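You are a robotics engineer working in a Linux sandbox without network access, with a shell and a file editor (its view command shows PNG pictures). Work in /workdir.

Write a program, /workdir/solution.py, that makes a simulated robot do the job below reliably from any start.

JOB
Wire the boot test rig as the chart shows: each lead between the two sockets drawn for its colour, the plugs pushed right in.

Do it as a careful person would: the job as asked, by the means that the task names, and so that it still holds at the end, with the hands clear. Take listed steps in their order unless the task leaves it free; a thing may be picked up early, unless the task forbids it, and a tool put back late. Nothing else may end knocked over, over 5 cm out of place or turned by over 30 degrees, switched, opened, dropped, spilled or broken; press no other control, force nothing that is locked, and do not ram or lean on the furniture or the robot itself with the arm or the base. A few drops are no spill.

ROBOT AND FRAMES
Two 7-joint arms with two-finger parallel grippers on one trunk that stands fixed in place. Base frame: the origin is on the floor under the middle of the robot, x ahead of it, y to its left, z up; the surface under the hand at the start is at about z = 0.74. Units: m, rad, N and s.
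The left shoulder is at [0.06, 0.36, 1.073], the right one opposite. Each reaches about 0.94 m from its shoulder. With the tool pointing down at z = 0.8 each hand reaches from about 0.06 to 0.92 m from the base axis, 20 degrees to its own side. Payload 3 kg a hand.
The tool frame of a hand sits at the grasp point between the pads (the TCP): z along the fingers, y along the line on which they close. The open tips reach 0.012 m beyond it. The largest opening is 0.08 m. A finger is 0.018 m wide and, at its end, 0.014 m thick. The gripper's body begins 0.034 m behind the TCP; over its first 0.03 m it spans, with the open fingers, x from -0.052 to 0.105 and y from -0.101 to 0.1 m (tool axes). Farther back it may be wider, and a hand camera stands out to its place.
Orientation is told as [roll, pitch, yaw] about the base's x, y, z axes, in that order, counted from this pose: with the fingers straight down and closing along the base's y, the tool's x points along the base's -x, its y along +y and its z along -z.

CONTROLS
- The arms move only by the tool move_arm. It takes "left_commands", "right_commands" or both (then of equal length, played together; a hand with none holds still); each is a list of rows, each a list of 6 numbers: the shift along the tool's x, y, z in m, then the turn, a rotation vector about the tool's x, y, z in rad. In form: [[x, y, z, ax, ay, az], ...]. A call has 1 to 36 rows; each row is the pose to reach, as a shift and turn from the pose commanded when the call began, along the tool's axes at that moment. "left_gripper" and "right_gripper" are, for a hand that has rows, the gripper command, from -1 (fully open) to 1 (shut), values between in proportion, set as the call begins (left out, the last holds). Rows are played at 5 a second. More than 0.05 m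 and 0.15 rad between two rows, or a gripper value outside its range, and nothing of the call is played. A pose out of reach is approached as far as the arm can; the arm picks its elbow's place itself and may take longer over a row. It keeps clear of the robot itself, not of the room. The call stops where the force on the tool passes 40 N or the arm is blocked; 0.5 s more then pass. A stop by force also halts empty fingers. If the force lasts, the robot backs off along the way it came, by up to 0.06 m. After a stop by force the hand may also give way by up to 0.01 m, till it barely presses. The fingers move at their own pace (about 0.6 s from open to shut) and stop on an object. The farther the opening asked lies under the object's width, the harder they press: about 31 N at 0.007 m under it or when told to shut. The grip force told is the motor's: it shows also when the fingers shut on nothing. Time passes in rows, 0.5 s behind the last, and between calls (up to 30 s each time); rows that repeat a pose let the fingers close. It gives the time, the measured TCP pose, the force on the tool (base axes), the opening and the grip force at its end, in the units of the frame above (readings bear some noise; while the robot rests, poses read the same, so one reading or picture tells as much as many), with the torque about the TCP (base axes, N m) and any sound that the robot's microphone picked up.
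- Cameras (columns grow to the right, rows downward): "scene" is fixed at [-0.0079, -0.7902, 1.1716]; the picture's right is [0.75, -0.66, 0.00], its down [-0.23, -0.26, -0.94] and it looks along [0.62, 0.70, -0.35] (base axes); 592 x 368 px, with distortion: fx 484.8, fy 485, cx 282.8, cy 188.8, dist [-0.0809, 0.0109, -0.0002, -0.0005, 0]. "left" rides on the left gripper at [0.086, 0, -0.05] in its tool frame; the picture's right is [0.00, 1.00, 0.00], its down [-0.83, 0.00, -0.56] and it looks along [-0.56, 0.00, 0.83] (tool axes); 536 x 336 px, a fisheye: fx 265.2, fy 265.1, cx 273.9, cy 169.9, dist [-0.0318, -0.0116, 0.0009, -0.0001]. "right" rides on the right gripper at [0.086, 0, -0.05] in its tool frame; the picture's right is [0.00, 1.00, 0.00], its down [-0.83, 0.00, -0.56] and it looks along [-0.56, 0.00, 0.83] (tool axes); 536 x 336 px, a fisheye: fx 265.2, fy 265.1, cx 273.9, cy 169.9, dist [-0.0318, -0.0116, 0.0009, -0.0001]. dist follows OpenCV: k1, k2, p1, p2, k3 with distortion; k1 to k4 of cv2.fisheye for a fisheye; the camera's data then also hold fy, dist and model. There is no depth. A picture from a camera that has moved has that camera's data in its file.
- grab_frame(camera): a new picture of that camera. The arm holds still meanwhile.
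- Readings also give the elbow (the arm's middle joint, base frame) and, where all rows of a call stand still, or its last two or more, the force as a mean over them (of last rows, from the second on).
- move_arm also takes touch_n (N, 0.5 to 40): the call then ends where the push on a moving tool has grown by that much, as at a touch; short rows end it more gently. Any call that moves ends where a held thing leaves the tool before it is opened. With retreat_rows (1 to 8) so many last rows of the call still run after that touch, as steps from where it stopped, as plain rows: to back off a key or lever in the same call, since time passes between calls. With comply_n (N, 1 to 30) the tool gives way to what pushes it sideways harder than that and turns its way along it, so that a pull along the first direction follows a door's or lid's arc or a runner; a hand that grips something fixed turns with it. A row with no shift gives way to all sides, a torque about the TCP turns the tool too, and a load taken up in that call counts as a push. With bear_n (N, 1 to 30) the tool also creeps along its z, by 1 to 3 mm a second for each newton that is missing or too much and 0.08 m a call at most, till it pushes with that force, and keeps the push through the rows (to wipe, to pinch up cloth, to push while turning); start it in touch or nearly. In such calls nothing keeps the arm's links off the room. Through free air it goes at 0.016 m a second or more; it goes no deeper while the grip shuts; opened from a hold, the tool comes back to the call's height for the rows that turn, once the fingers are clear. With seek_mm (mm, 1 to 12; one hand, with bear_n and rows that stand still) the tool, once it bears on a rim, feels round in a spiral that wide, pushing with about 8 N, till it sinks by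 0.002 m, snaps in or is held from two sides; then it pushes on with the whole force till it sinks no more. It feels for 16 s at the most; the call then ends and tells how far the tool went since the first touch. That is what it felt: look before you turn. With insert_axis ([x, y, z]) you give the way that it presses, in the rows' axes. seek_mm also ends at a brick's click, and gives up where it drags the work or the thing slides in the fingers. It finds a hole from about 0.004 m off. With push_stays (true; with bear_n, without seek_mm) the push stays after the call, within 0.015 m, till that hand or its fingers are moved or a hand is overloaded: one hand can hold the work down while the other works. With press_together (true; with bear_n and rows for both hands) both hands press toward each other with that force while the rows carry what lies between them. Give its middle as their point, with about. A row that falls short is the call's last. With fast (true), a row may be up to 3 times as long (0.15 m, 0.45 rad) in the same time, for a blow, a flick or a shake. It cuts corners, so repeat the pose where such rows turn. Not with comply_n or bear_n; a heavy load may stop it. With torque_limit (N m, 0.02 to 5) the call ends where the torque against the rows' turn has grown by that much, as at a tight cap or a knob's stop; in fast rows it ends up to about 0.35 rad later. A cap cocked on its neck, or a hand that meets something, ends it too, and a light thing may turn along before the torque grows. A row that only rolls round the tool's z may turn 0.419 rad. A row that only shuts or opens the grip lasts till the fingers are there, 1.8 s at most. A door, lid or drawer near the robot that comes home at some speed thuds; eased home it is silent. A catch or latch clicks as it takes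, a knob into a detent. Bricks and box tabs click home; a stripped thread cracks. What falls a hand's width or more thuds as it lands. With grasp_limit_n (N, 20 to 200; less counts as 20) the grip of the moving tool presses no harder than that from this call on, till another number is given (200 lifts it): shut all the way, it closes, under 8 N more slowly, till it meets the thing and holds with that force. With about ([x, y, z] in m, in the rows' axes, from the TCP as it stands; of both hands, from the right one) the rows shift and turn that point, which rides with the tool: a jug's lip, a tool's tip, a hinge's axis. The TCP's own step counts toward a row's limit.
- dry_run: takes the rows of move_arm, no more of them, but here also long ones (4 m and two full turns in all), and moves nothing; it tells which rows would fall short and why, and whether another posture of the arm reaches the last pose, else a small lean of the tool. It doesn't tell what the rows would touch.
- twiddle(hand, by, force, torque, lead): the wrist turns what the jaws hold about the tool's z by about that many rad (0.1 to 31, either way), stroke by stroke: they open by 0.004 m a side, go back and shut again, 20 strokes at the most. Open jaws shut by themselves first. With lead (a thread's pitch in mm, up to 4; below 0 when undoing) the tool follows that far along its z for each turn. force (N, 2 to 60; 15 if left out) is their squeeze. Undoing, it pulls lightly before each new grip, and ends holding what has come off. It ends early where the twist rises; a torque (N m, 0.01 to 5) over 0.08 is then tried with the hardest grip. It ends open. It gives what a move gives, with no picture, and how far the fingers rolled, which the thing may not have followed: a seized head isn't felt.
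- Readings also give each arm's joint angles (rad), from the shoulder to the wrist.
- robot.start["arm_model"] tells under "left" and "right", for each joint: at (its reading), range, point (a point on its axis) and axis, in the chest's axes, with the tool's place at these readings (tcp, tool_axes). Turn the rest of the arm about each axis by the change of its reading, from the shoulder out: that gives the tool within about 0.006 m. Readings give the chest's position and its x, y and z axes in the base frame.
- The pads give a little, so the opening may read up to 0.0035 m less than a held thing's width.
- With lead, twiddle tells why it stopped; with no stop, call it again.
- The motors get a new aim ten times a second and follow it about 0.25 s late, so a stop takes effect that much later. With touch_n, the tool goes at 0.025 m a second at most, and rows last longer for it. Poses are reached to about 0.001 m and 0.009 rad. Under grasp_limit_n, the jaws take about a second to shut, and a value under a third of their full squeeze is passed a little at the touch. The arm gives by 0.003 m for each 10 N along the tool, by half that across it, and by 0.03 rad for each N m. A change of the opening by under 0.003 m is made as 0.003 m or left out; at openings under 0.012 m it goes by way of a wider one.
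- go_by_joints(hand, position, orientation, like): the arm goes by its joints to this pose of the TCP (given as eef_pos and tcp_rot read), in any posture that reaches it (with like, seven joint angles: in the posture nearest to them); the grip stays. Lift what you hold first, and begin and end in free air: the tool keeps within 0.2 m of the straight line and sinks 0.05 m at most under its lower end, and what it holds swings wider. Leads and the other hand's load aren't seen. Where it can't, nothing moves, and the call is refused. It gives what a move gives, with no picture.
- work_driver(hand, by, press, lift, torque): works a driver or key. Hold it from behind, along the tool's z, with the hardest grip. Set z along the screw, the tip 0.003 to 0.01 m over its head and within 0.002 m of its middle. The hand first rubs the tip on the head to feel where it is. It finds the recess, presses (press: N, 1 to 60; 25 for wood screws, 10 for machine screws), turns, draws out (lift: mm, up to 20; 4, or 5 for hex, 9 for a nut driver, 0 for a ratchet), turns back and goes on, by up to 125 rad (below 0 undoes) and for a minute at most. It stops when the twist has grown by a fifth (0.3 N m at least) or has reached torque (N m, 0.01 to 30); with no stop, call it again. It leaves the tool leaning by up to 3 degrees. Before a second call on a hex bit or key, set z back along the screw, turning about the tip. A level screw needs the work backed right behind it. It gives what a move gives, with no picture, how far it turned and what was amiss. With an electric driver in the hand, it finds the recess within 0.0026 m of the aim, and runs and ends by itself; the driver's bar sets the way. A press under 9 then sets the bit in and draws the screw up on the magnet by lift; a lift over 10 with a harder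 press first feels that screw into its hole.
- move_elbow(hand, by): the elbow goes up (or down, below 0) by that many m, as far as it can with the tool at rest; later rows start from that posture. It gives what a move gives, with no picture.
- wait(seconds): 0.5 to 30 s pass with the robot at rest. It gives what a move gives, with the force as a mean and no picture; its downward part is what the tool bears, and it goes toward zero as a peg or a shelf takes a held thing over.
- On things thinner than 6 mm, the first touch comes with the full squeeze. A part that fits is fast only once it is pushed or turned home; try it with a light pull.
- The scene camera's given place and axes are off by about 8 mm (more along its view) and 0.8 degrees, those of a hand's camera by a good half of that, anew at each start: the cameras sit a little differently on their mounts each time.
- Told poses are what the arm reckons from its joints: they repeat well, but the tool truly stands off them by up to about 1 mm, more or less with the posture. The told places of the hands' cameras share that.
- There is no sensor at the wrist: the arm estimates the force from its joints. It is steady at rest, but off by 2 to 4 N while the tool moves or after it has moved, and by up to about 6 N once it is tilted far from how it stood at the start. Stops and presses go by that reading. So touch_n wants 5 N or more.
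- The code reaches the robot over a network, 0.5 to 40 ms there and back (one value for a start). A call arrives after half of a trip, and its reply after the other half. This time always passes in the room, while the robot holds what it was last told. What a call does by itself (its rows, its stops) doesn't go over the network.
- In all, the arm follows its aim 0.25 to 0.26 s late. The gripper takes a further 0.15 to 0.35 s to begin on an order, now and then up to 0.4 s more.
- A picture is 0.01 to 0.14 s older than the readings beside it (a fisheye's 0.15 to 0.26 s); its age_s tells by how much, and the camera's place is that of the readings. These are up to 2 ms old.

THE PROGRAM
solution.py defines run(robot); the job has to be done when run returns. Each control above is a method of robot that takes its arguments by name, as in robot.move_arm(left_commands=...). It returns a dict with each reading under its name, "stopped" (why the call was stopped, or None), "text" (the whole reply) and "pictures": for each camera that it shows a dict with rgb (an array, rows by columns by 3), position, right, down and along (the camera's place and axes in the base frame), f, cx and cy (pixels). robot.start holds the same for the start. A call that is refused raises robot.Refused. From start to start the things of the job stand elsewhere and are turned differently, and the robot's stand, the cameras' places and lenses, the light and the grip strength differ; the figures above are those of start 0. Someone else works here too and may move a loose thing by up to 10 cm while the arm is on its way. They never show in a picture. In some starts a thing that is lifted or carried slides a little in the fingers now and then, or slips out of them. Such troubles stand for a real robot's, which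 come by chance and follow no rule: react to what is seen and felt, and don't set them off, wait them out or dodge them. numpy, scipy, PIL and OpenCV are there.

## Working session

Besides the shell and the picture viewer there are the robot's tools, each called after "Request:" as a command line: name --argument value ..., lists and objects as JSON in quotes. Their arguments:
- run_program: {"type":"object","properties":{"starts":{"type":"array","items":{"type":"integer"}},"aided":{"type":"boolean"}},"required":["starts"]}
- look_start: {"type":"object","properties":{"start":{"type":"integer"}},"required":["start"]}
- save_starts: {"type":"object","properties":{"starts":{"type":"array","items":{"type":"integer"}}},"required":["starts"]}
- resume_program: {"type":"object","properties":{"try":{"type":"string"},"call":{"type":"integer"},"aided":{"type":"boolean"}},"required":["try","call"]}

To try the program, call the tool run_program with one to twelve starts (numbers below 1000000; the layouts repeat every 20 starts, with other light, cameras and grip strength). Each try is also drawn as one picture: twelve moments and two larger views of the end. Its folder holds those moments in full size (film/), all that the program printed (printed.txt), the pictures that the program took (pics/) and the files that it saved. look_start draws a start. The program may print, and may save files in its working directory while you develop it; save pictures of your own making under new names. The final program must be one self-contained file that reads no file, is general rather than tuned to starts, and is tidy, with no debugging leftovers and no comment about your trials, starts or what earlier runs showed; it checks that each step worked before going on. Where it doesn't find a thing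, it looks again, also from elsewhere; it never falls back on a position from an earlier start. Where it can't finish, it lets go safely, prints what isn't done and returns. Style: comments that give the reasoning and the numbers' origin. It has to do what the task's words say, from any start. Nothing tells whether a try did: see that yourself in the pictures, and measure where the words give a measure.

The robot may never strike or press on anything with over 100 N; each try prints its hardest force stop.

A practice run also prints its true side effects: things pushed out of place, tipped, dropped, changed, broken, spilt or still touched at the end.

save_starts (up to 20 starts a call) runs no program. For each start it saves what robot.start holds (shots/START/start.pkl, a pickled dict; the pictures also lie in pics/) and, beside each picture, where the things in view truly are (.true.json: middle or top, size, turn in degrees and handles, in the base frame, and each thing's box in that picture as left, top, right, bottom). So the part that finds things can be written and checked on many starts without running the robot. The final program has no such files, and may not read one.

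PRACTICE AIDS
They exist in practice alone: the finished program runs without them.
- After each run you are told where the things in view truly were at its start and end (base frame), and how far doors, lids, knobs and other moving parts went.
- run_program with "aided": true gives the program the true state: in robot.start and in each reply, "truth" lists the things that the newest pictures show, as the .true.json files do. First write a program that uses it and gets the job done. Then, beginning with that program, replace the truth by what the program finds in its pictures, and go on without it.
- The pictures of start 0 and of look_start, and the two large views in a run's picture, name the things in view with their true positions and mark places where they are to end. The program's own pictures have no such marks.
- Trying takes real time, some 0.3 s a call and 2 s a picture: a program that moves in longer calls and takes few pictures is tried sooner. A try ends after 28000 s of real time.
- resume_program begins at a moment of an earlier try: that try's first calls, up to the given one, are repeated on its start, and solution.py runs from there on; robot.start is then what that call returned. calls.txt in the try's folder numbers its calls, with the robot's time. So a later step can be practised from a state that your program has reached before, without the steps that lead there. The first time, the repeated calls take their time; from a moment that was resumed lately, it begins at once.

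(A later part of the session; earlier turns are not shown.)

View /workdir/v/a.png

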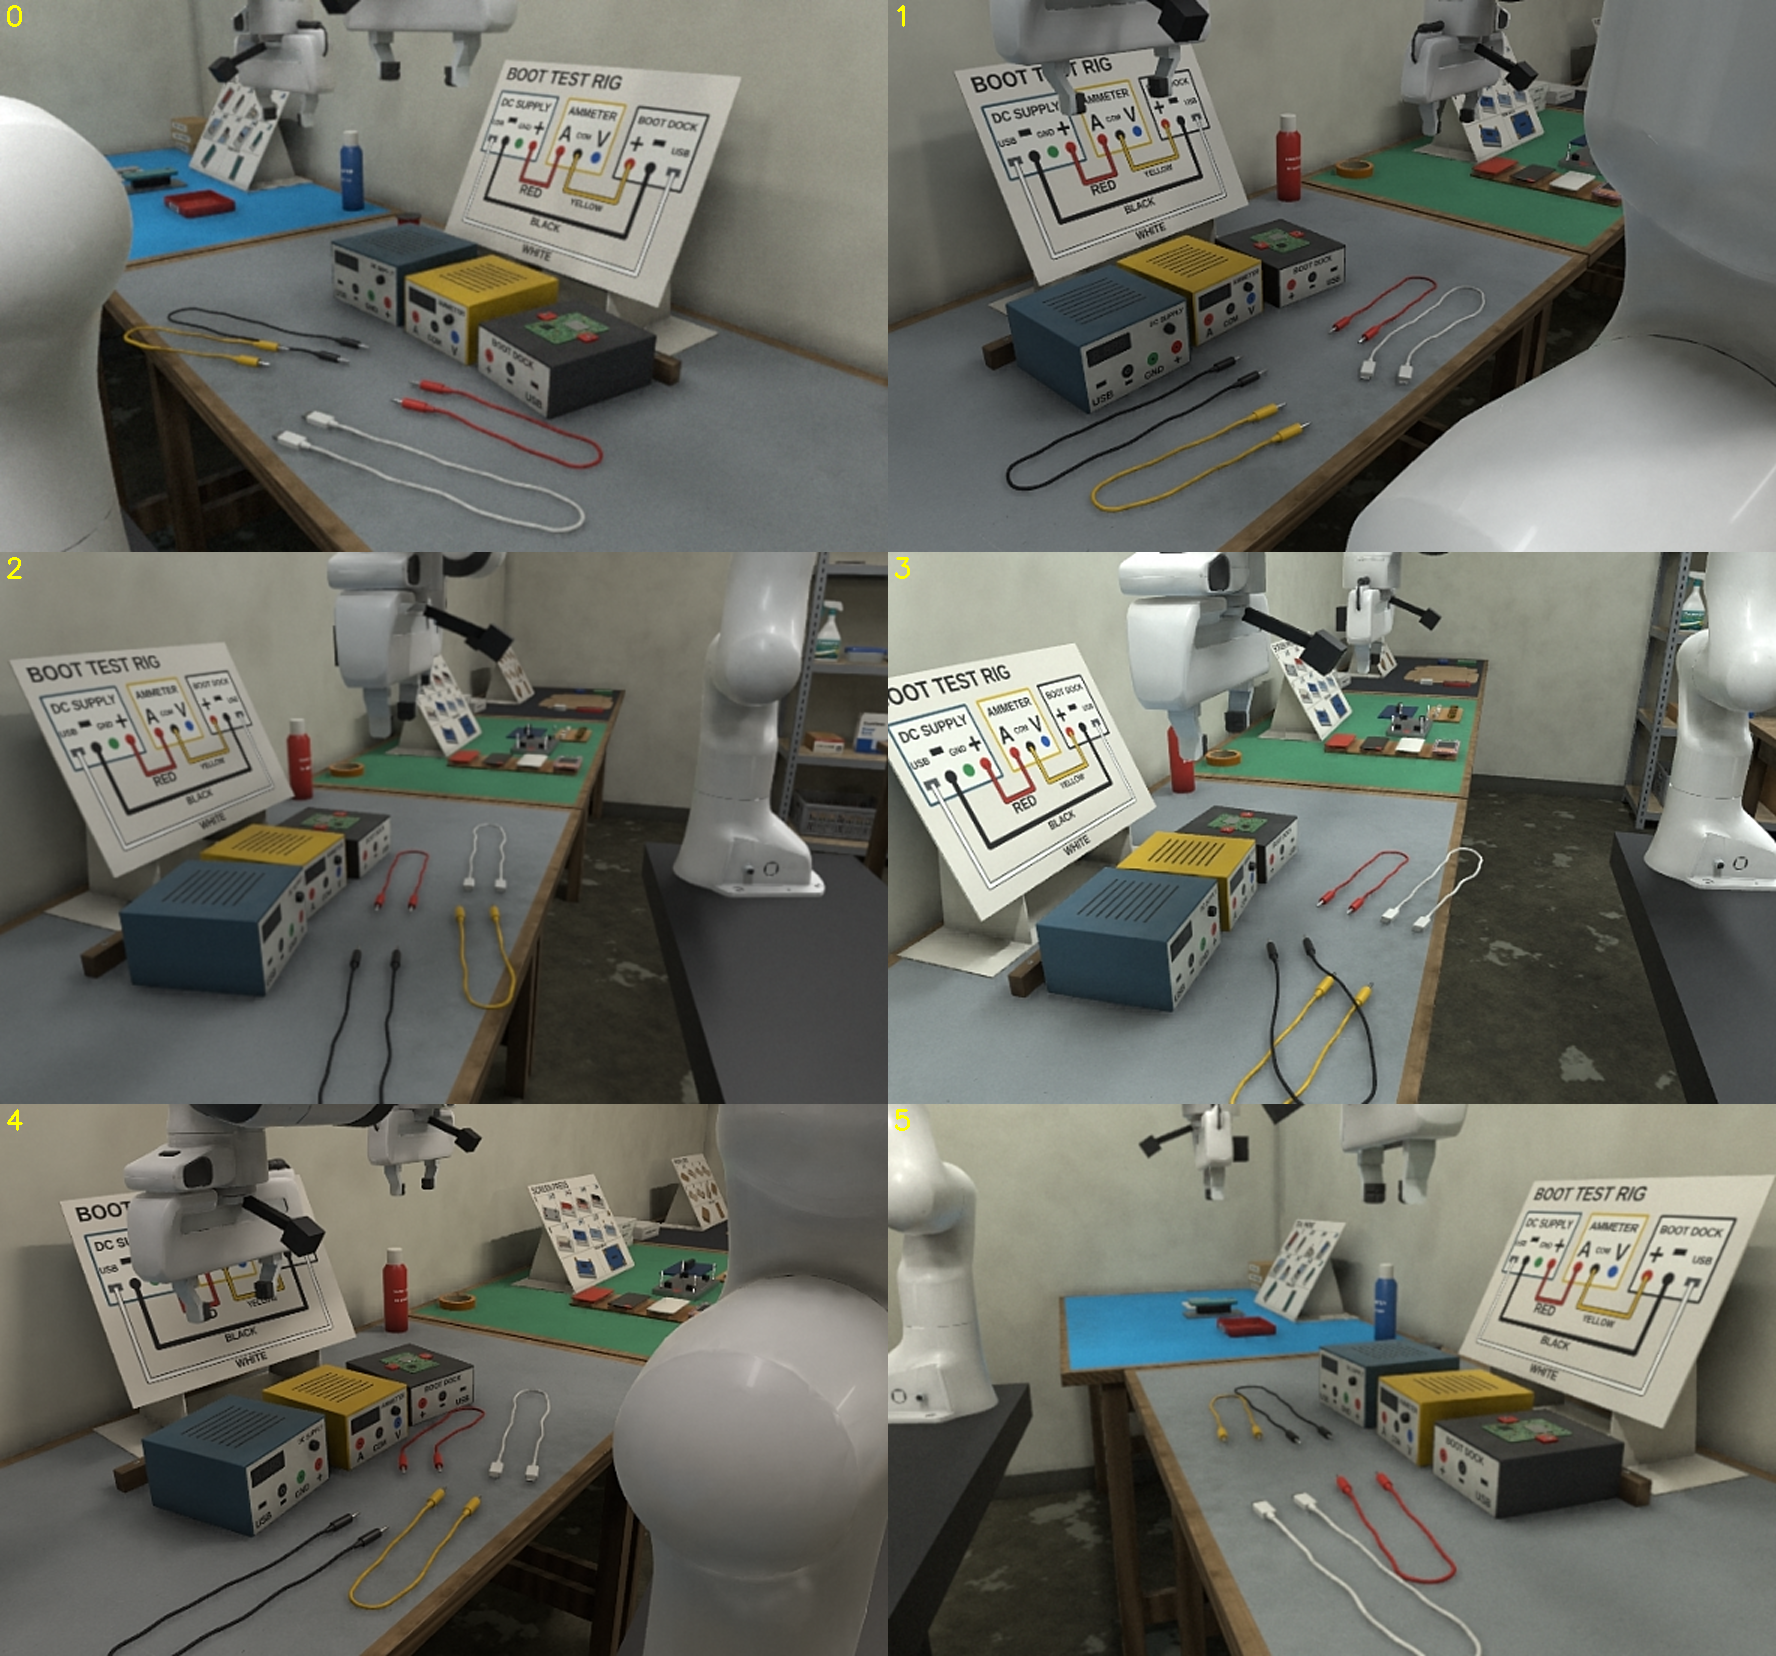

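View /workdir/v/b.png

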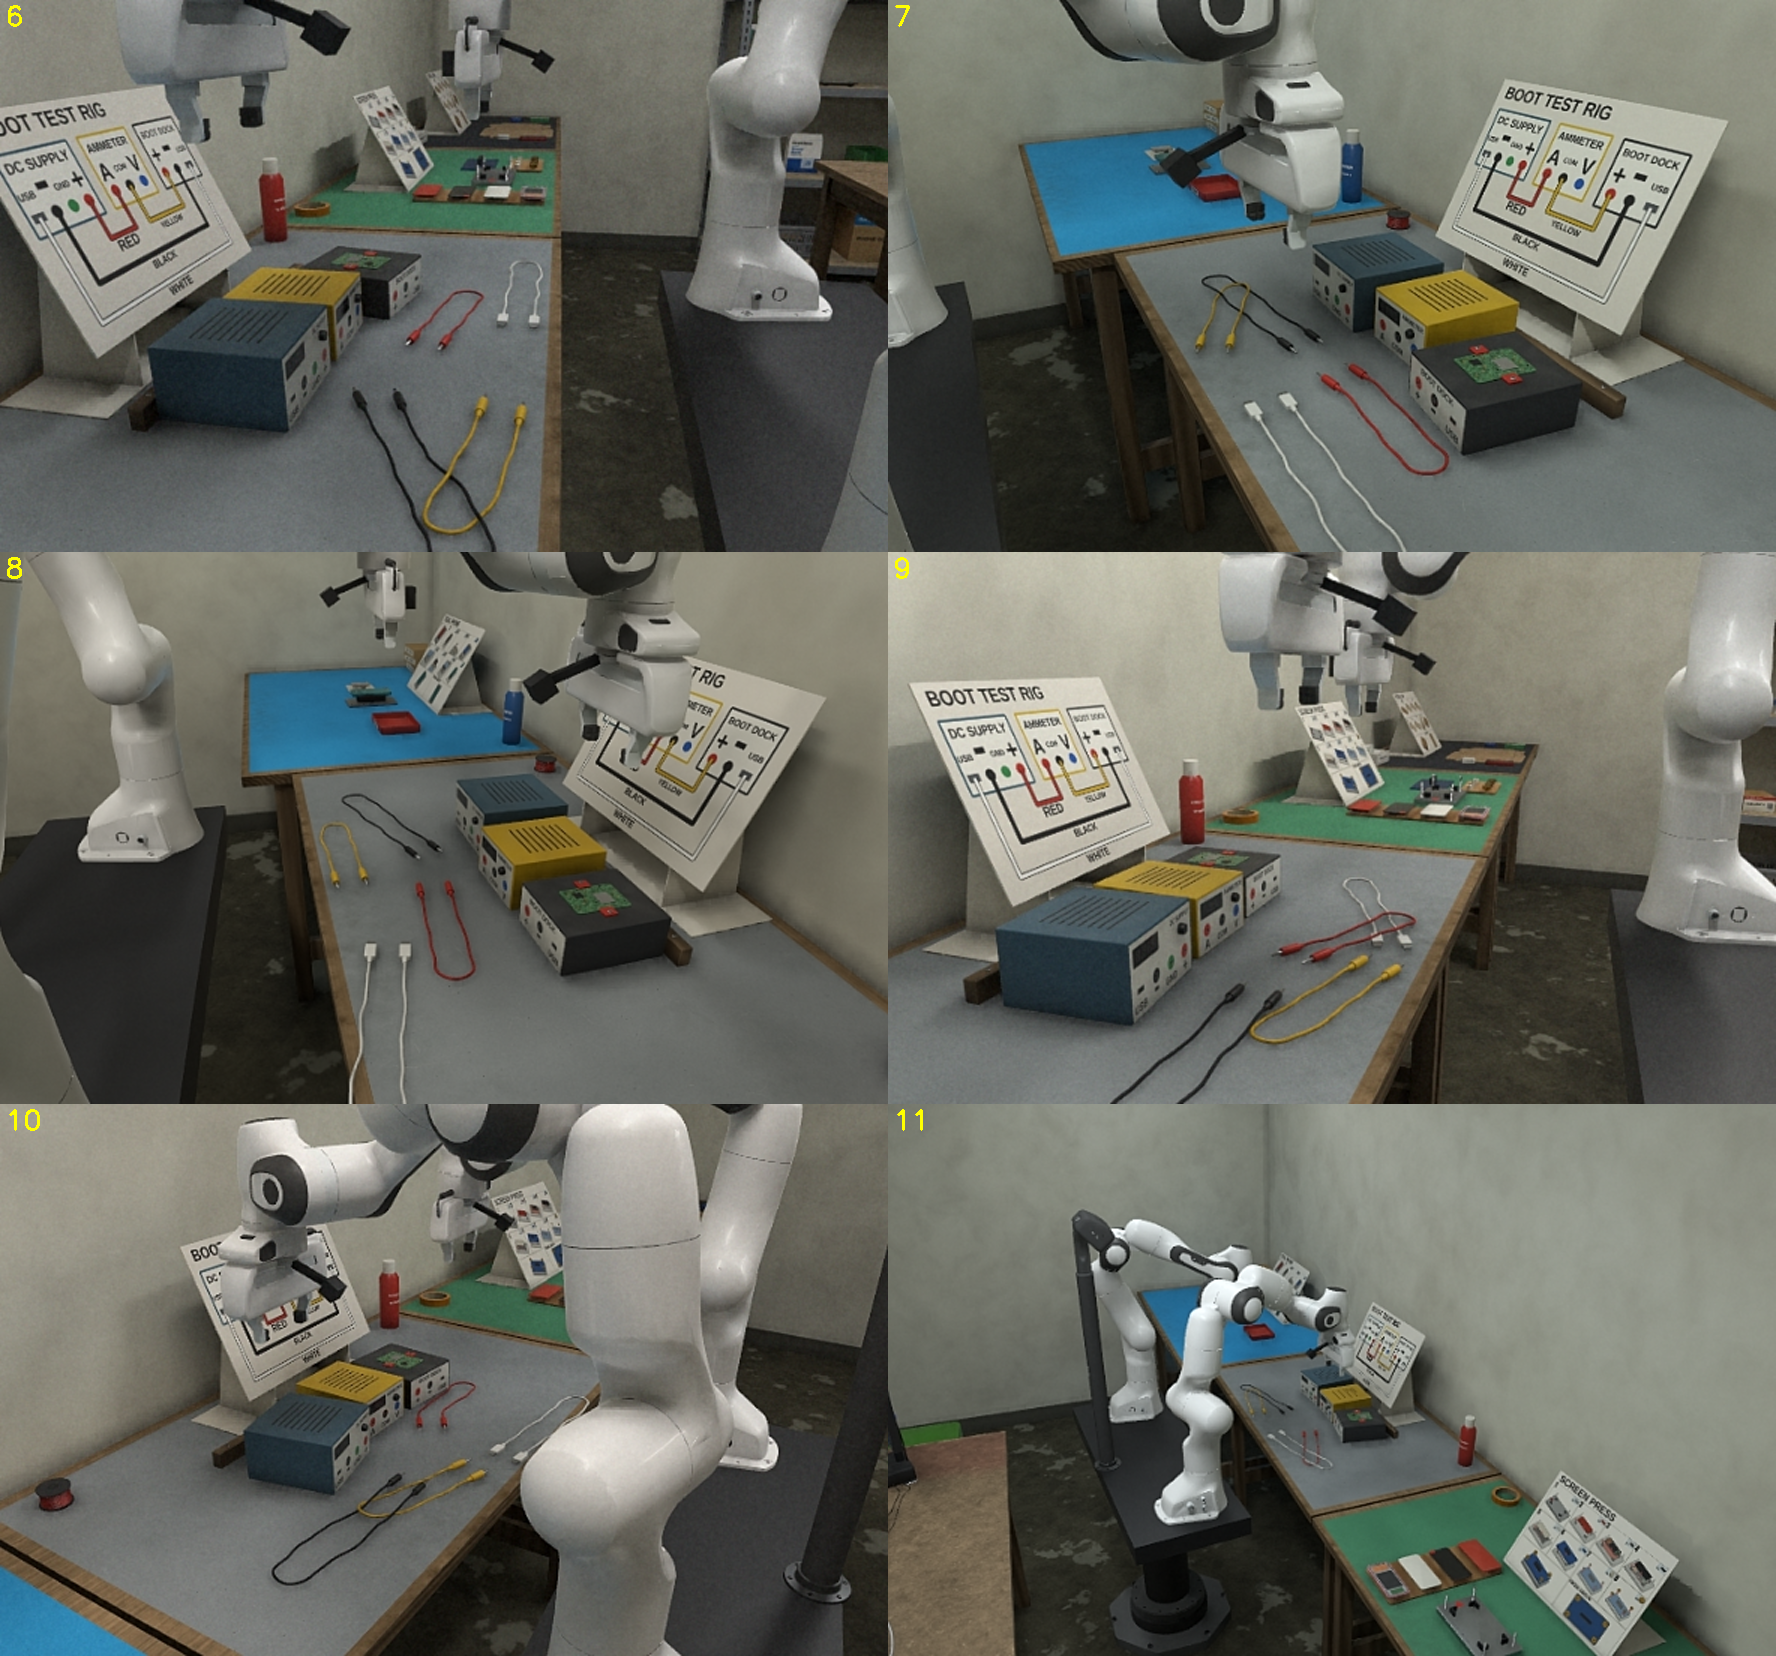

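View /workdir/v/c.png

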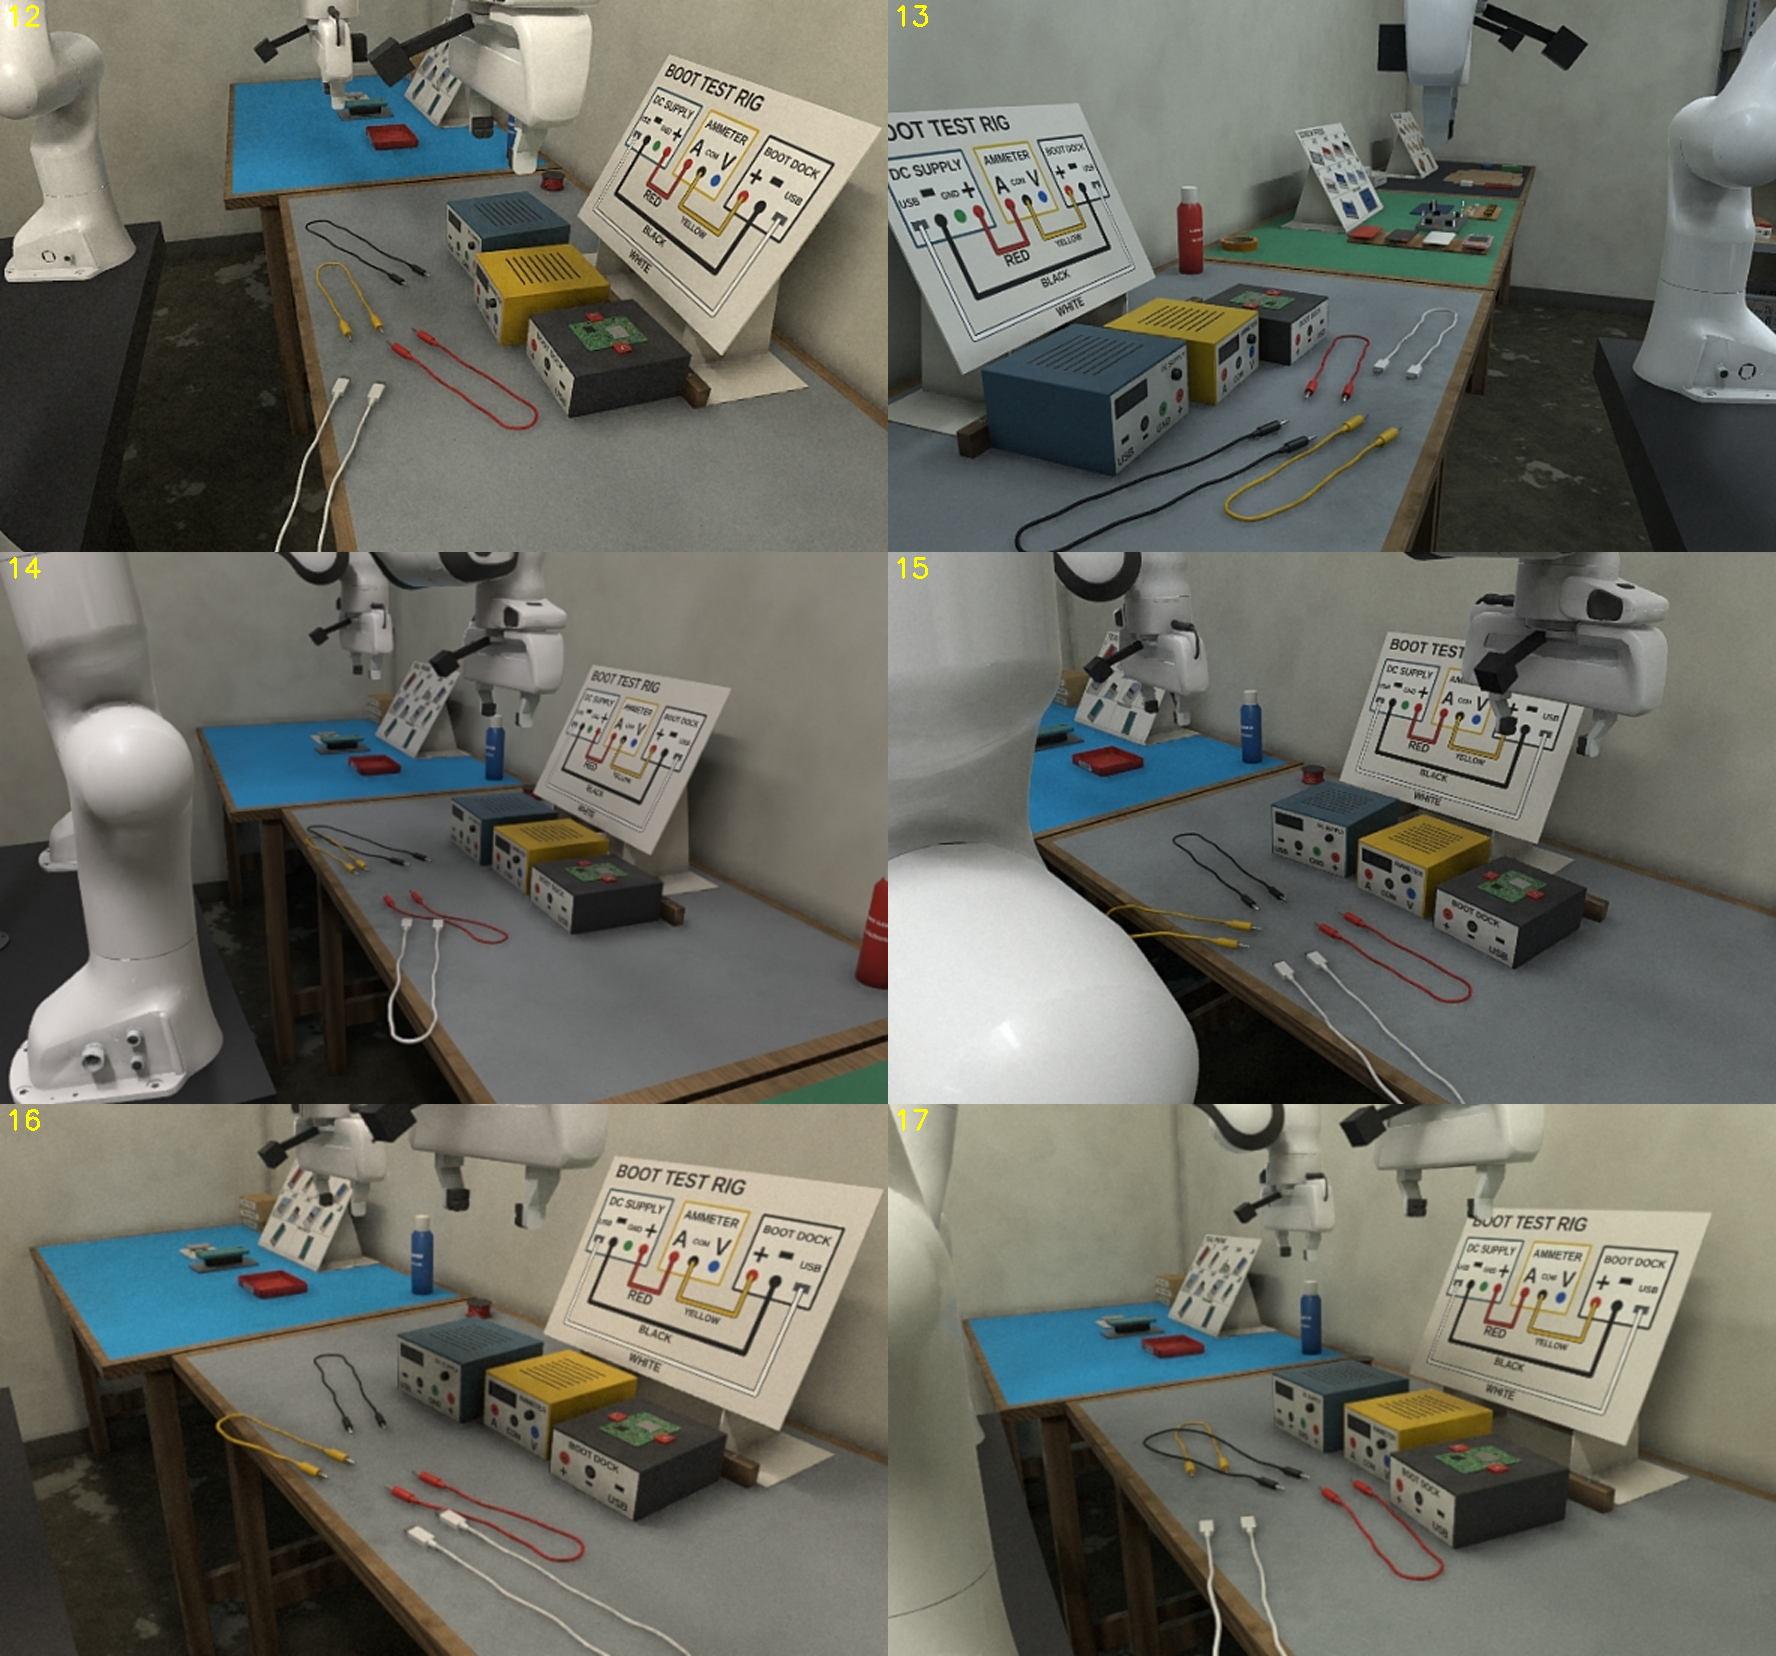

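```bash
cd /workdir; cat > dev/base.py <<'E'
import numpy as np, pickle, cv2
from scipy.spatial.transform import Rotation as Rot
R0=np.diag([-1.,1,-1])
def rot_of(rpy): return Rot.from_euler('xyz',rpy).as_matrix()@R0
def Rz(a): return Rot.from_rotvec([0,0,a]).as_matrix()
def Ry(a): return Rot.from_rotvec([0,a,0]).as_matrix()
def Rx(a): return Rot.from_rotvec([a,0,0]).as_matrix()
class X:
    def __init__(s,robot):
        s.r=robot; s.last=robot.start; s.n=0; s.log=[]
    def pose(s,h): return np.array(s.last[h+'_eef_pos']),rot_of(s.last[h+'_tcp_rot'])
    def call(s,name,**k):
        o=getattr(s.r,name)(**k)
        if 'left_eef_pos' in o: s.last=o
        return o
    def go(s,h,p=None,R=None,step=0.04,rstep=0.13,grip=None,**k):
        p0,Ra=s.pose(h)
        p=p0 if p is None else np.array(p,float); R=Ra if R is None else R
        d=Ra.T@(p-p0); w=Rot.from_matrix(Ra.T@R).as_rotvec()
        n=max(1,int(np.ceil(max(np.linalg.norm(d)/step,np.linalg.norm(w)/rstep))))
        m=min(n,36)
        rows=[[*map(float,d*i/n),*map(float,w*i/n)] for i in range(1,m+1)]
        kk={h+'_commands':rows,**k}
        if grip is not None: kk[h+'_gripper']=grip
        o=s.call('move_arm',**kk)
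        pe,Re=s.pose(h)
        print(f"go {h} t={o['time']:.1f} err {np.round((pe-p)*1000,1)} {np.degrees(Rot.from_matrix(Re.T@R).magnitude()):.1f} F {o[h+'_wrist_force']} w {o[h+'_gripper_width']} q {o[h+'_joint angles']} stop {o['stopped']} pics {list(o.get('pictures',{}))}")
        if n>36 and not o['stopped']: return s.go(h,p,R,step,rstep,grip,**k)
        return o
    def snap(s,cam,tag=''):
        o=s.call('grab_frame',camera=cam)
        d={k:v for k,v in o.items() if k!='pictures'}; d['pic']=o['pictures'][cam]; d['last']={k:v for k,v in s.last.items() if k!='pictures'}; d['cam']=cam
        pickle.dump(d,open(f's{s.n:03d}_{cam}_{tag}.pkl','wb')); s.n+=1
        return o
E
cat > dev/e1.py <<'E'
def run(robot):
    x=X(robot); T={t['name']:t for t in robot.start['truth']} if isinstance(robot.start['truth'],list) else robot.start['truth']
    print(type(robot.start['truth']), [a for a in dir(robot) if not a.startswith('_')])
    o=x.snap('left','a'); print(o['text']); print(o.keys())
    x.go('right',[0.35,-0.45,1.05])
    # front views of the panels
    for nm,c,yaw in [('sup',(0.696,0.015),-1),('amm',(0.685,-0.156),-6)]:
        a=np.radians(yaw); f=np.array([np.cos(a),np.sin(a),0]); pc=np.array([*c,0.78])-0.08*f
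        x.go('left',pc-0.07*f+[0,0,0.12],Rz(a)@Ry(-0.5)@R0); o=x.snap('left',nm)
        print(o['text'])
        x.go('left',pc-0.05*f+[0,0,0.075],Rz(a)@Ry(-0.6)@R0); x.snap('left',nm)
    x.go('left',[0.45,0.15,1.0],R0)
    a=np.radians(-12); f=np.array([np.cos(a),np.sin(a),0]); pc=np.array([0.662,-0.316,0.78])-0.08*f
    x.go('right',pc-0.07*f+[0,0,0.12],Rz(a)@Ry(-0.5)@R0); x.snap('right','dock')
    x.go('right',pc-0.05*f+[0,0,0.075],Rz(a)@Ry(-0.6)@R0); x.snap('right','dock')
    # plugs from close
    x.go('right',[0.5,-0.235,0.9],R0)
    x.go('right',[0.54,-0.235,0.80],R0); x.snap('right','red')
    x.go('right',[0.40,-0.205,0.79],R0); x.snap('right','white')
    x.go('right',[0.40,-0.205,0.9],Rz(-1.2)@R0)
    x.go('right',[0.37,-0.235,0.78],Rz(-1.27)@R0); x.snap('right','white')
    x.go('right',[0.37,-0.215,0.80],Rz(-1.27)@Ry(-0.3)@R0); x.snap('right','white')
    x.go('right',[0.40,-0.3,1.0],R0)
    # look at the left gripper from the side with the right camera
    x.go('left',[0.45,0.08,0.92],R0,grip=0.7)
    x.go('right',[0.45,-0.16,1.0],Rz(np.pi/2)@R0)
    x.go('right',[0.45,-0.16,1.04],Rz(np.pi/2)@Ry(-0.95)@R0); x.snap('right','hand')
    x.go('left',[0.45,0.08,0.92],Rz(-np.pi/2)@R0); x.snap('right','hand'); x.snap('left','own')
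    x.go('left',[0.45,0.08,0.92],Rz(0)@R0)
    x.go('left',[0.45,0.08,0.92],Rz(np.pi/2)@R0); x.snap('right','hand')
    x.go('left',[0.45,0.08,0.92],Rz(np.pi)@R0); x.snap('right','hand')
    x.snap('scene')
E
cat dev/base.py dev/e1.py > solution.py
```

```text
(no output)
```

Request:
run_program --starts '[0]' --aided true

```text
start 0: the program ran to its end; ended at 47 s after 39 calls; force stops 0; side effects: none; picture: runs/002_start0/film.png
truly, at the start (base frame, m): black lead middle [0.451, 0.084, 0.743]; black test plug middle [0.484, -0.084, 0.746], turned 19.0 degrees; black test plug middle [0.529, -0.068, 0.746], turned 19.0 degrees; red lead middle [0.532, -0.358, 0.743]; red test plug middle [0.479, -0.244, 0.746], turned 22.0 degrees; red test plug middle [0.524, -0.226, 0.746], turned 22.0 degrees; yellow lead middle [0.366, 0.099, 0.743]; yellow test plug middle [0.402, -0.025, 0.746], turned 27.0 degrees; yellow test plug middle [0.445, -0.003, 0.746], turned 27.0 degrees; white lead middle [0.412, -0.366, 0.742]; white data plug middle [0.34, -0.214, 0.744], turned 17.0 degrees; white data plug middle [0.386, -0.2, 0.744], turned 17.0 degrees; bench supply middle [0.696, 0.015, 0.787], turned -91.0 degrees; ammeter middle [0.685, -0.156, 0.782], turned -96.0 degrees; boot dock middle [0.662, -0.316, 0.774], turned -102.0 degrees; wiring chart middle [0.871, -0.17, 0.917], turned -95.0 degrees
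truly, at the end (base frame, m): black lead middle [0.451, 0.084, 0.743]; black test plug middle [0.484, -0.084, 0.746], turned 19.0 degrees; black test plug middle [0.529, -0.068, 0.746], turned 19.0 degrees; red lead middle [0.532, -0.358, 0.743]; red test plug middle [0.479, -0.244, 0.746], turned 22.0 degrees; red test plug middle [0.524, -0.226, 0.746], turned 22.0 degrees; yellow lead middle [0.366, 0.099, 0.743]; yellow test plug middle [0.402, -0.025, 0.746], turned 27.0 degrees; yellow test plug middle [0.445, -0.003, 0.746], turned 27.0 degrees; white lead middle [0.412, -0.366, 0.742]; white data plug middle [0.34, -0.214, 0.744], turned 17.0 degrees; white data plug middle [0.386, -0.2, 0.744], turned 17.0 degrees; bench supply middle [0.696, 0.015, 0.787], turned -91.0 degrees; ammeter middle [0.685, -0.156, 0.782], turned -96.0 degrees; boot dock middle [0.662, -0.316, 0.774], turned -102.0 degrees; wiring chart middle [0.871, -0.17, 0.917], turned -95.0 degrees
aken
go left t=6.7 err [ 0.3 -0.3  0.3] 0.6 F [-1.5, 1.7, 0.0] w 0.08 q [0.901, 0.653, -0.122, 1.815, -0.998, 0.358, 1.614] stop None pics []
go left t=9.0 err [ 0.6 -0.8 -0.4] 0.2 F [0.0, -0.7, 0.0] w 0.08 q [0.401, -0.215, 0.094, 2.512, 0.026, 0.843, 0.471] stop None pics []
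go right t=11.4 err [-0.2  0.4  0.2] 0.3 F [-1.3, -2.0, -0.8] w 0.08 q [-0.897, 0.063, 0.927, 2.606, -1.52, 0.161, 1.707] stop None pics []
go right t=13.1 err [-0.2 -0.  -0.1] 0.3 F [0.3, -1.2, -0.7] w 0.08 q [-1.031, 0.424, 1.075, 2.515, -2.053, 0.473, 2.053] stop None pics []
go right t=14.7 err [0.  1.6 0.8] 0.4 F [0.6, -0.8, 0.0] w 0.08 q [-1.239, 0.504, 1.466, 2.485, -0.77, 0.763, 0.819] stop None pics []
go right t=15.9 err [ 0.4 -1.5 -1. ] 0.2 F [-0.9, -2.0, -0.9] w 0.08 q [-0.798, 0.696, 0.953, 2.314, -1.031, 0.653, 0.953] stop None pics []
go right t=18.0 err [ 0.9 -0.2 -0.3] 0.3 F [-0.2, -1.5, 0.2] w 0.08 q [-0.819, 0.501, 0.997, 2.67, -1.189, 0.45, 1.271] stop None pics []
go right t=20.7 err [ 0.1  0.1 -0.3] 0.3 F [-0.2, -0.3, -1.0] w 0.08 q [-1.702, 0.363, 2.021, 2.775, -0.599, 0.614, 2.053] stop None pics []
go right t=22.8 err [-0.1  0.2  0.3] 0.3 F [-0.7, -0.6, 0.7] w 0.08 q [-1.864, -0.302, 2.503, 2.796, 1.04, 0.206, 0.901] stop None pics []
go right t=24.1 err [-0.3 -0.2  0.2] 0.2 F [-1.4, -1.4, -0.9] w 0.08 q [-1.211, -0.499, 2.025, 2.806, 0.642, 0.323, 1.47] stop None pics []
go right t=26.7 err [-0.5  0.   0.2] 0.5 F [0.4, 0.4, -0.3] w 0.08 q [-0.307, -0.611, 0.503, 2.789, 0.36, 0.932, -0.11] stop None pics []
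go left t=28.3 err [-0.6 -0.2  0.1] 0.2 F [-0.6, 0.6, 1.4] w 0.0122 q [0.449, 0.042, 0.175, 2.457, -0.016, 0.641, 0.635] stop None pics []
go right t=31.4 err [ 0.4  0.5 -0.6] 0.5 F [-0.5, -0.7, -0.6] w 0.08 q [-0.01, -0.251, 0.482, 2.517, 0.15, 0.864, -1.213] stop None pics []
go right t=33.5 err [-0.1  0.1  0. ] 0.3 F [0.8, 0.3, 0.6] w 0.08 q [0.188, -0.305, -0.002, 2.621, 1.189, 1.04, -2.155] stop None pics []
go left t=36.7 err [ 0.3 -0.3  0.2] 0.3 F [-0.6, 0.8, 1.0] w 0.0122 q [0.396, 0.045, 0.225, 2.454, -0.016, 0.644, -0.942] stop None pics []
go left t=39.8 err [0.6 0.1 0.3] 0.4 F [-0.5, 0.1, 0.4] w 0.0122 q [0.433, 0.044, 0.188, 2.456, -0.017, 0.641, 0.641] stop None pics []
go left t=45.2 err [-0.1  0.   0.1] 0.2 F [0.6, 0.2, 1.7] w 0.0122 q [2.124, 0.677, -1.503, 2.389, 0.897, 0.93, 1.571] stop None pics []
go left t=47.2 err [ 0.  -0.5 -0.3] 47.5 F [-0.4, 0.5, 0.9] w 0.0122 q [2.094, 1.522, -1.688, 2.332, 1.459, 1.625, 2.068] stop None pics []
```

```bash
cd /workdir; ls runs/002_start0 runs/002_start0/pics | head -70; head -c 3500 runs/002_start0/printed.txt; head -20 runs/002_start0/calls.txt | cut -c1-200
cat > dev/show.py <<'E'
import pickle,sys,cv2,numpy as np,os
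# show.py out scale cols files...
out,sc,cols=sys.argv[1],float(sys.argv[2]),int(sys.argv[3]); ims=[]
for f in sys.argv[4:]:
    im=pickle.load(open(f,'rb'))['pic']['rgb'][:,:,::-1].copy() if f.endswith('pkl') else cv2.imread(f)
    im=cv2.resize(im,(int(536*sc),int(336*sc)),interpolation=cv2.INTER_CUBIC)
    cv2.putText(im,os.path.basename(f)[:-4],(5,18),0,0.55,(0,255,255),1); ims.append(im)
while len(ims)%cols: ims.append(ims[0]*0)
cv2.imwrite(out,np.vstack([np.hstack(ims[i:i+cols]) for i in range(0,len(ims),cols)]))
E
R=runs/002_start0; python3 dev/show.py v/a.png 1.5 2 $R/s00[1-6]*.pkl;  python3 dev/show.py v/b.png 1.5 2 $R/s00[7-9]*.pkl $R/s01[0-4]*.pkl
```

```text
runs/002_start0:
calls.txt
film
film.png
pics
printed.txt
s000_left_a.pkl
s001_left_sup.pkl
s002_left_sup.pkl
s003_left_amm.pkl
s004_left_amm.pkl
s005_right_dock.pkl
s006_right_dock.pkl
s007_right_red.pkl
s008_right_white.pkl
s009_right_white.pkl
s010_right_white.pkl
s011_right_hand.pkl
s012_right_hand.pkl
s013_left_own.pkl
s014_right_hand.pkl
s015_right_hand.pkl
s016_scene_.pkl
solution.py

runs/002_start0/pics:
000_left.json
000_left.png
000_right.json
000_right.png
000_scene.json
000_scene.png
001_left.json
001_left.png
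004_left.json
004_left.png
006_left.json
006_left.png
009_left.json
009_left.png
011_left.json
011_left.png
015_right.json
015_right.png
017_right.json
017_right.png
020_right.json
020_right.png
023_right.json
023_right.png
026_right.json
026_right.png
029_right.json
029_right.png
035_right.json
035_right.png
038_right.json
038_right.png
039_left.json
039_left.png
043_right.json
043_right.png
045_right.json
045_right.png
046_scene.json
046_scene.png
<class 'list'> ['Refused', 'start']
taken
dict_keys(['stopped', 'text', 'taken', 'truth', 'pictures'])
go right t=1.8 err [-0.9 -0.1 -0.1] 0.3 F [-0.5, 0.8, 0.7] w 0.08 q [-0.112, -0.799, -0.187, 2.819, -0.143, 1.117, -0.18] stop None pics []
go left t=3.1 err [0.8 0.2 0.7] 0.3 F [-1.8, 2.4, 0.2] w 0.08 q [0.675, 0.307, -0.093, 2.239, -0.962, 0.293, 1.463] stop None pics []
taken
go left t=4.2 err [-0.9 -0.8 -0.6] 0.4 F [-1.4, 0.5, 0.3] w 0.08 q [0.853, 0.471, -0.319, 2.135, -1.342, 0.178, 1.881] stop None pics []
go left t=5.7 err [0.2 0.4 0.1] 0.6 F [-0.8, 1.8, -0.7] w 0.08 q [0.806, 0.529, 0.023, 1.878, -0.792, 0.485, 1.388] stop None pics []
taken
go left t=6.7 err [ 0.3 -0.3  0.3] 0.6 F [-1.5, 1.7, 0.0] w 0.08 q [0.901, 0.653, -0.122, 1.815, -0.998, 0.358, 1.614] stop None pics []
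go left t=9.0 err [ 0.6 -0.8 -0.4] 0.2 F [0.0, -0.7, 0.0] w 0.08 q [0.401, -0.215, 0.094, 2.512, 0.026, 0.843, 0.471] stop None pics []
go right t=11.4 err [-0.2  0.4  0.2] 0.3 F [-1.3, -2.0, -0.8] w 0.08 q [-0.897, 0.063, 0.927, 2.606, -1.52, 0.161, 1.707] stop None pics []
go right t=13.1 err [-0.2 -0.  -0.1] 0.3 F [0.3, -1.2, -0.7] w 0.08 q [-1.031, 0.424, 1.075, 2.515, -2.053, 0.473, 2.053] stop None pics []
go right t=14.7 err [0.  1.6 0.8] 0.4 F [0.6, -0.8, 0.0] w 0.08 q [-1.239, 0.504, 1.466, 2.485, -0.77, 0.763, 0.819] stop None pics []
go right t=15.9 err [ 0.4 -1.5 -1. ] 0.2 F [-0.9, -2.0, -0.9] w 0.08 q [-0.798, 0.696, 0.953, 2.314, -1.031, 0.653, 0.953] stop None pics []
go right t=18.0 err [ 0.9 -0.2 -0.3] 0.3 F [-0.2, -1.5, 0.2] w 0.08 q [-0.819, 0.501, 0.997, 2.67, -1.189, 0.45, 1.271] stop None pics []
go right t=20.7 err [ 0.1  0.1 -0.3] 0.3 F [-0.2, -0.3, -1.0] w 0.08 q [-1.702, 0.363, 2.021, 2.775, -0.599, 0.614, 2.053] stop None pics []
go right t=22.8 err [-0.1  0.2  0.3] 0.3 F [-0.7, -0.6, 0.7] w 0.08 q [-1.864, -0.302, 2.503, 2.796, 1.04, 0.206, 0.901] stop None pics []
go right t=24.1 err [-0.3 -0.2  0.2] 0.2 F [-1.4, -1.4, -0.9] w 0.08 q [-1.211, -0.499, 2.025, 2.806, 0.642, 0.323, 1.47] stop None pics []
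go right t=26.7 err [-0.5  0.   0.2] 0.5 F [0.4, 0.4, -0.3] w 0.08 q [-0.307, -0.611, 0.503, 2.789, 0.36, 0.932, -0.11] stop None pics []
go left t=28.3 err [-0.6 -0.2  0.1] 0.2 F [-0.6, 0.6, 1.4] w 0.0122 q [0.449, 0.042, 0.175, 2.457, -0.016, 0.641, 0.635] stop None pics []
go right t=31.4 err [ 0.4  0.5 -0.6] 0.5 F [-0.5, -0.7, -0.6] w 0.08 q [-0.01, -0.251, 0.482, 2.517, 0.15, 0.864, -1.213] stop None pics []
go right t=33.5 err [-0.1  0.1  0. ] 0.3 F [0.8, 0.3, 0.6] w 0.08 q [0.188, -0.305, -0.002, 2.621, 1.189, 1.04, -2.155] stop None pics []
go left t=36.7 err [ 0.3 -0.3  0.2] 0.3 F [-0.6, 0.8, 1.0] w 0.0122 q [0.396, 0.045, 0.225, 2.454, -0.016, 0.644, -0.942] stop None pics []
go left t=39.8 err [0.6 0.1 0.3] 0.4 F [-0.5, 0.1, 0.4] w 0.0122 q [0.433, 0.044, 0.188, 2.456, -0.017, 0.641, 0.641] stop None pics []
go left t=45.2 err [-0.1  0.   0.1] 0.2 F [0.6, 0.2, 1.7] w 0.0122 q [2.124, 0.677, -1.503, 2.389, 0.897, 0.93, 1.571] stop None pics []
go left t=47.2 err [ 0.  -0.5 -0.3] 47.5 F [-0.4, 0.5, 0.9] w 0.0122 q [2.094, 1.522, -1.688, 2.332, 1.459, 1.625, 2.068] stop None pics []
1 0.1 s grab_frame
2 1.8 s move_arm
3 3.1 s move_arm
4 3.1 s grab_frame
5 4.2 s move_arm
6 4.2 s grab_frame
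7 5.7 s move_arm
8 5.7 s grab_frame
9 6.7 s move_arm
10 6.7 s grab_frame
11 9.0 s move_arm
12 11.4 s move_arm
13 11.4 s grab_frame
14 13.1 s move_arm
15 13.1 s grab_frame
16 14.7 s move_arm
17 15.9 s move_arm
18 15.9 s grab_frame
19 18.0 s move_arm
20 18.0 s grab_frame
```

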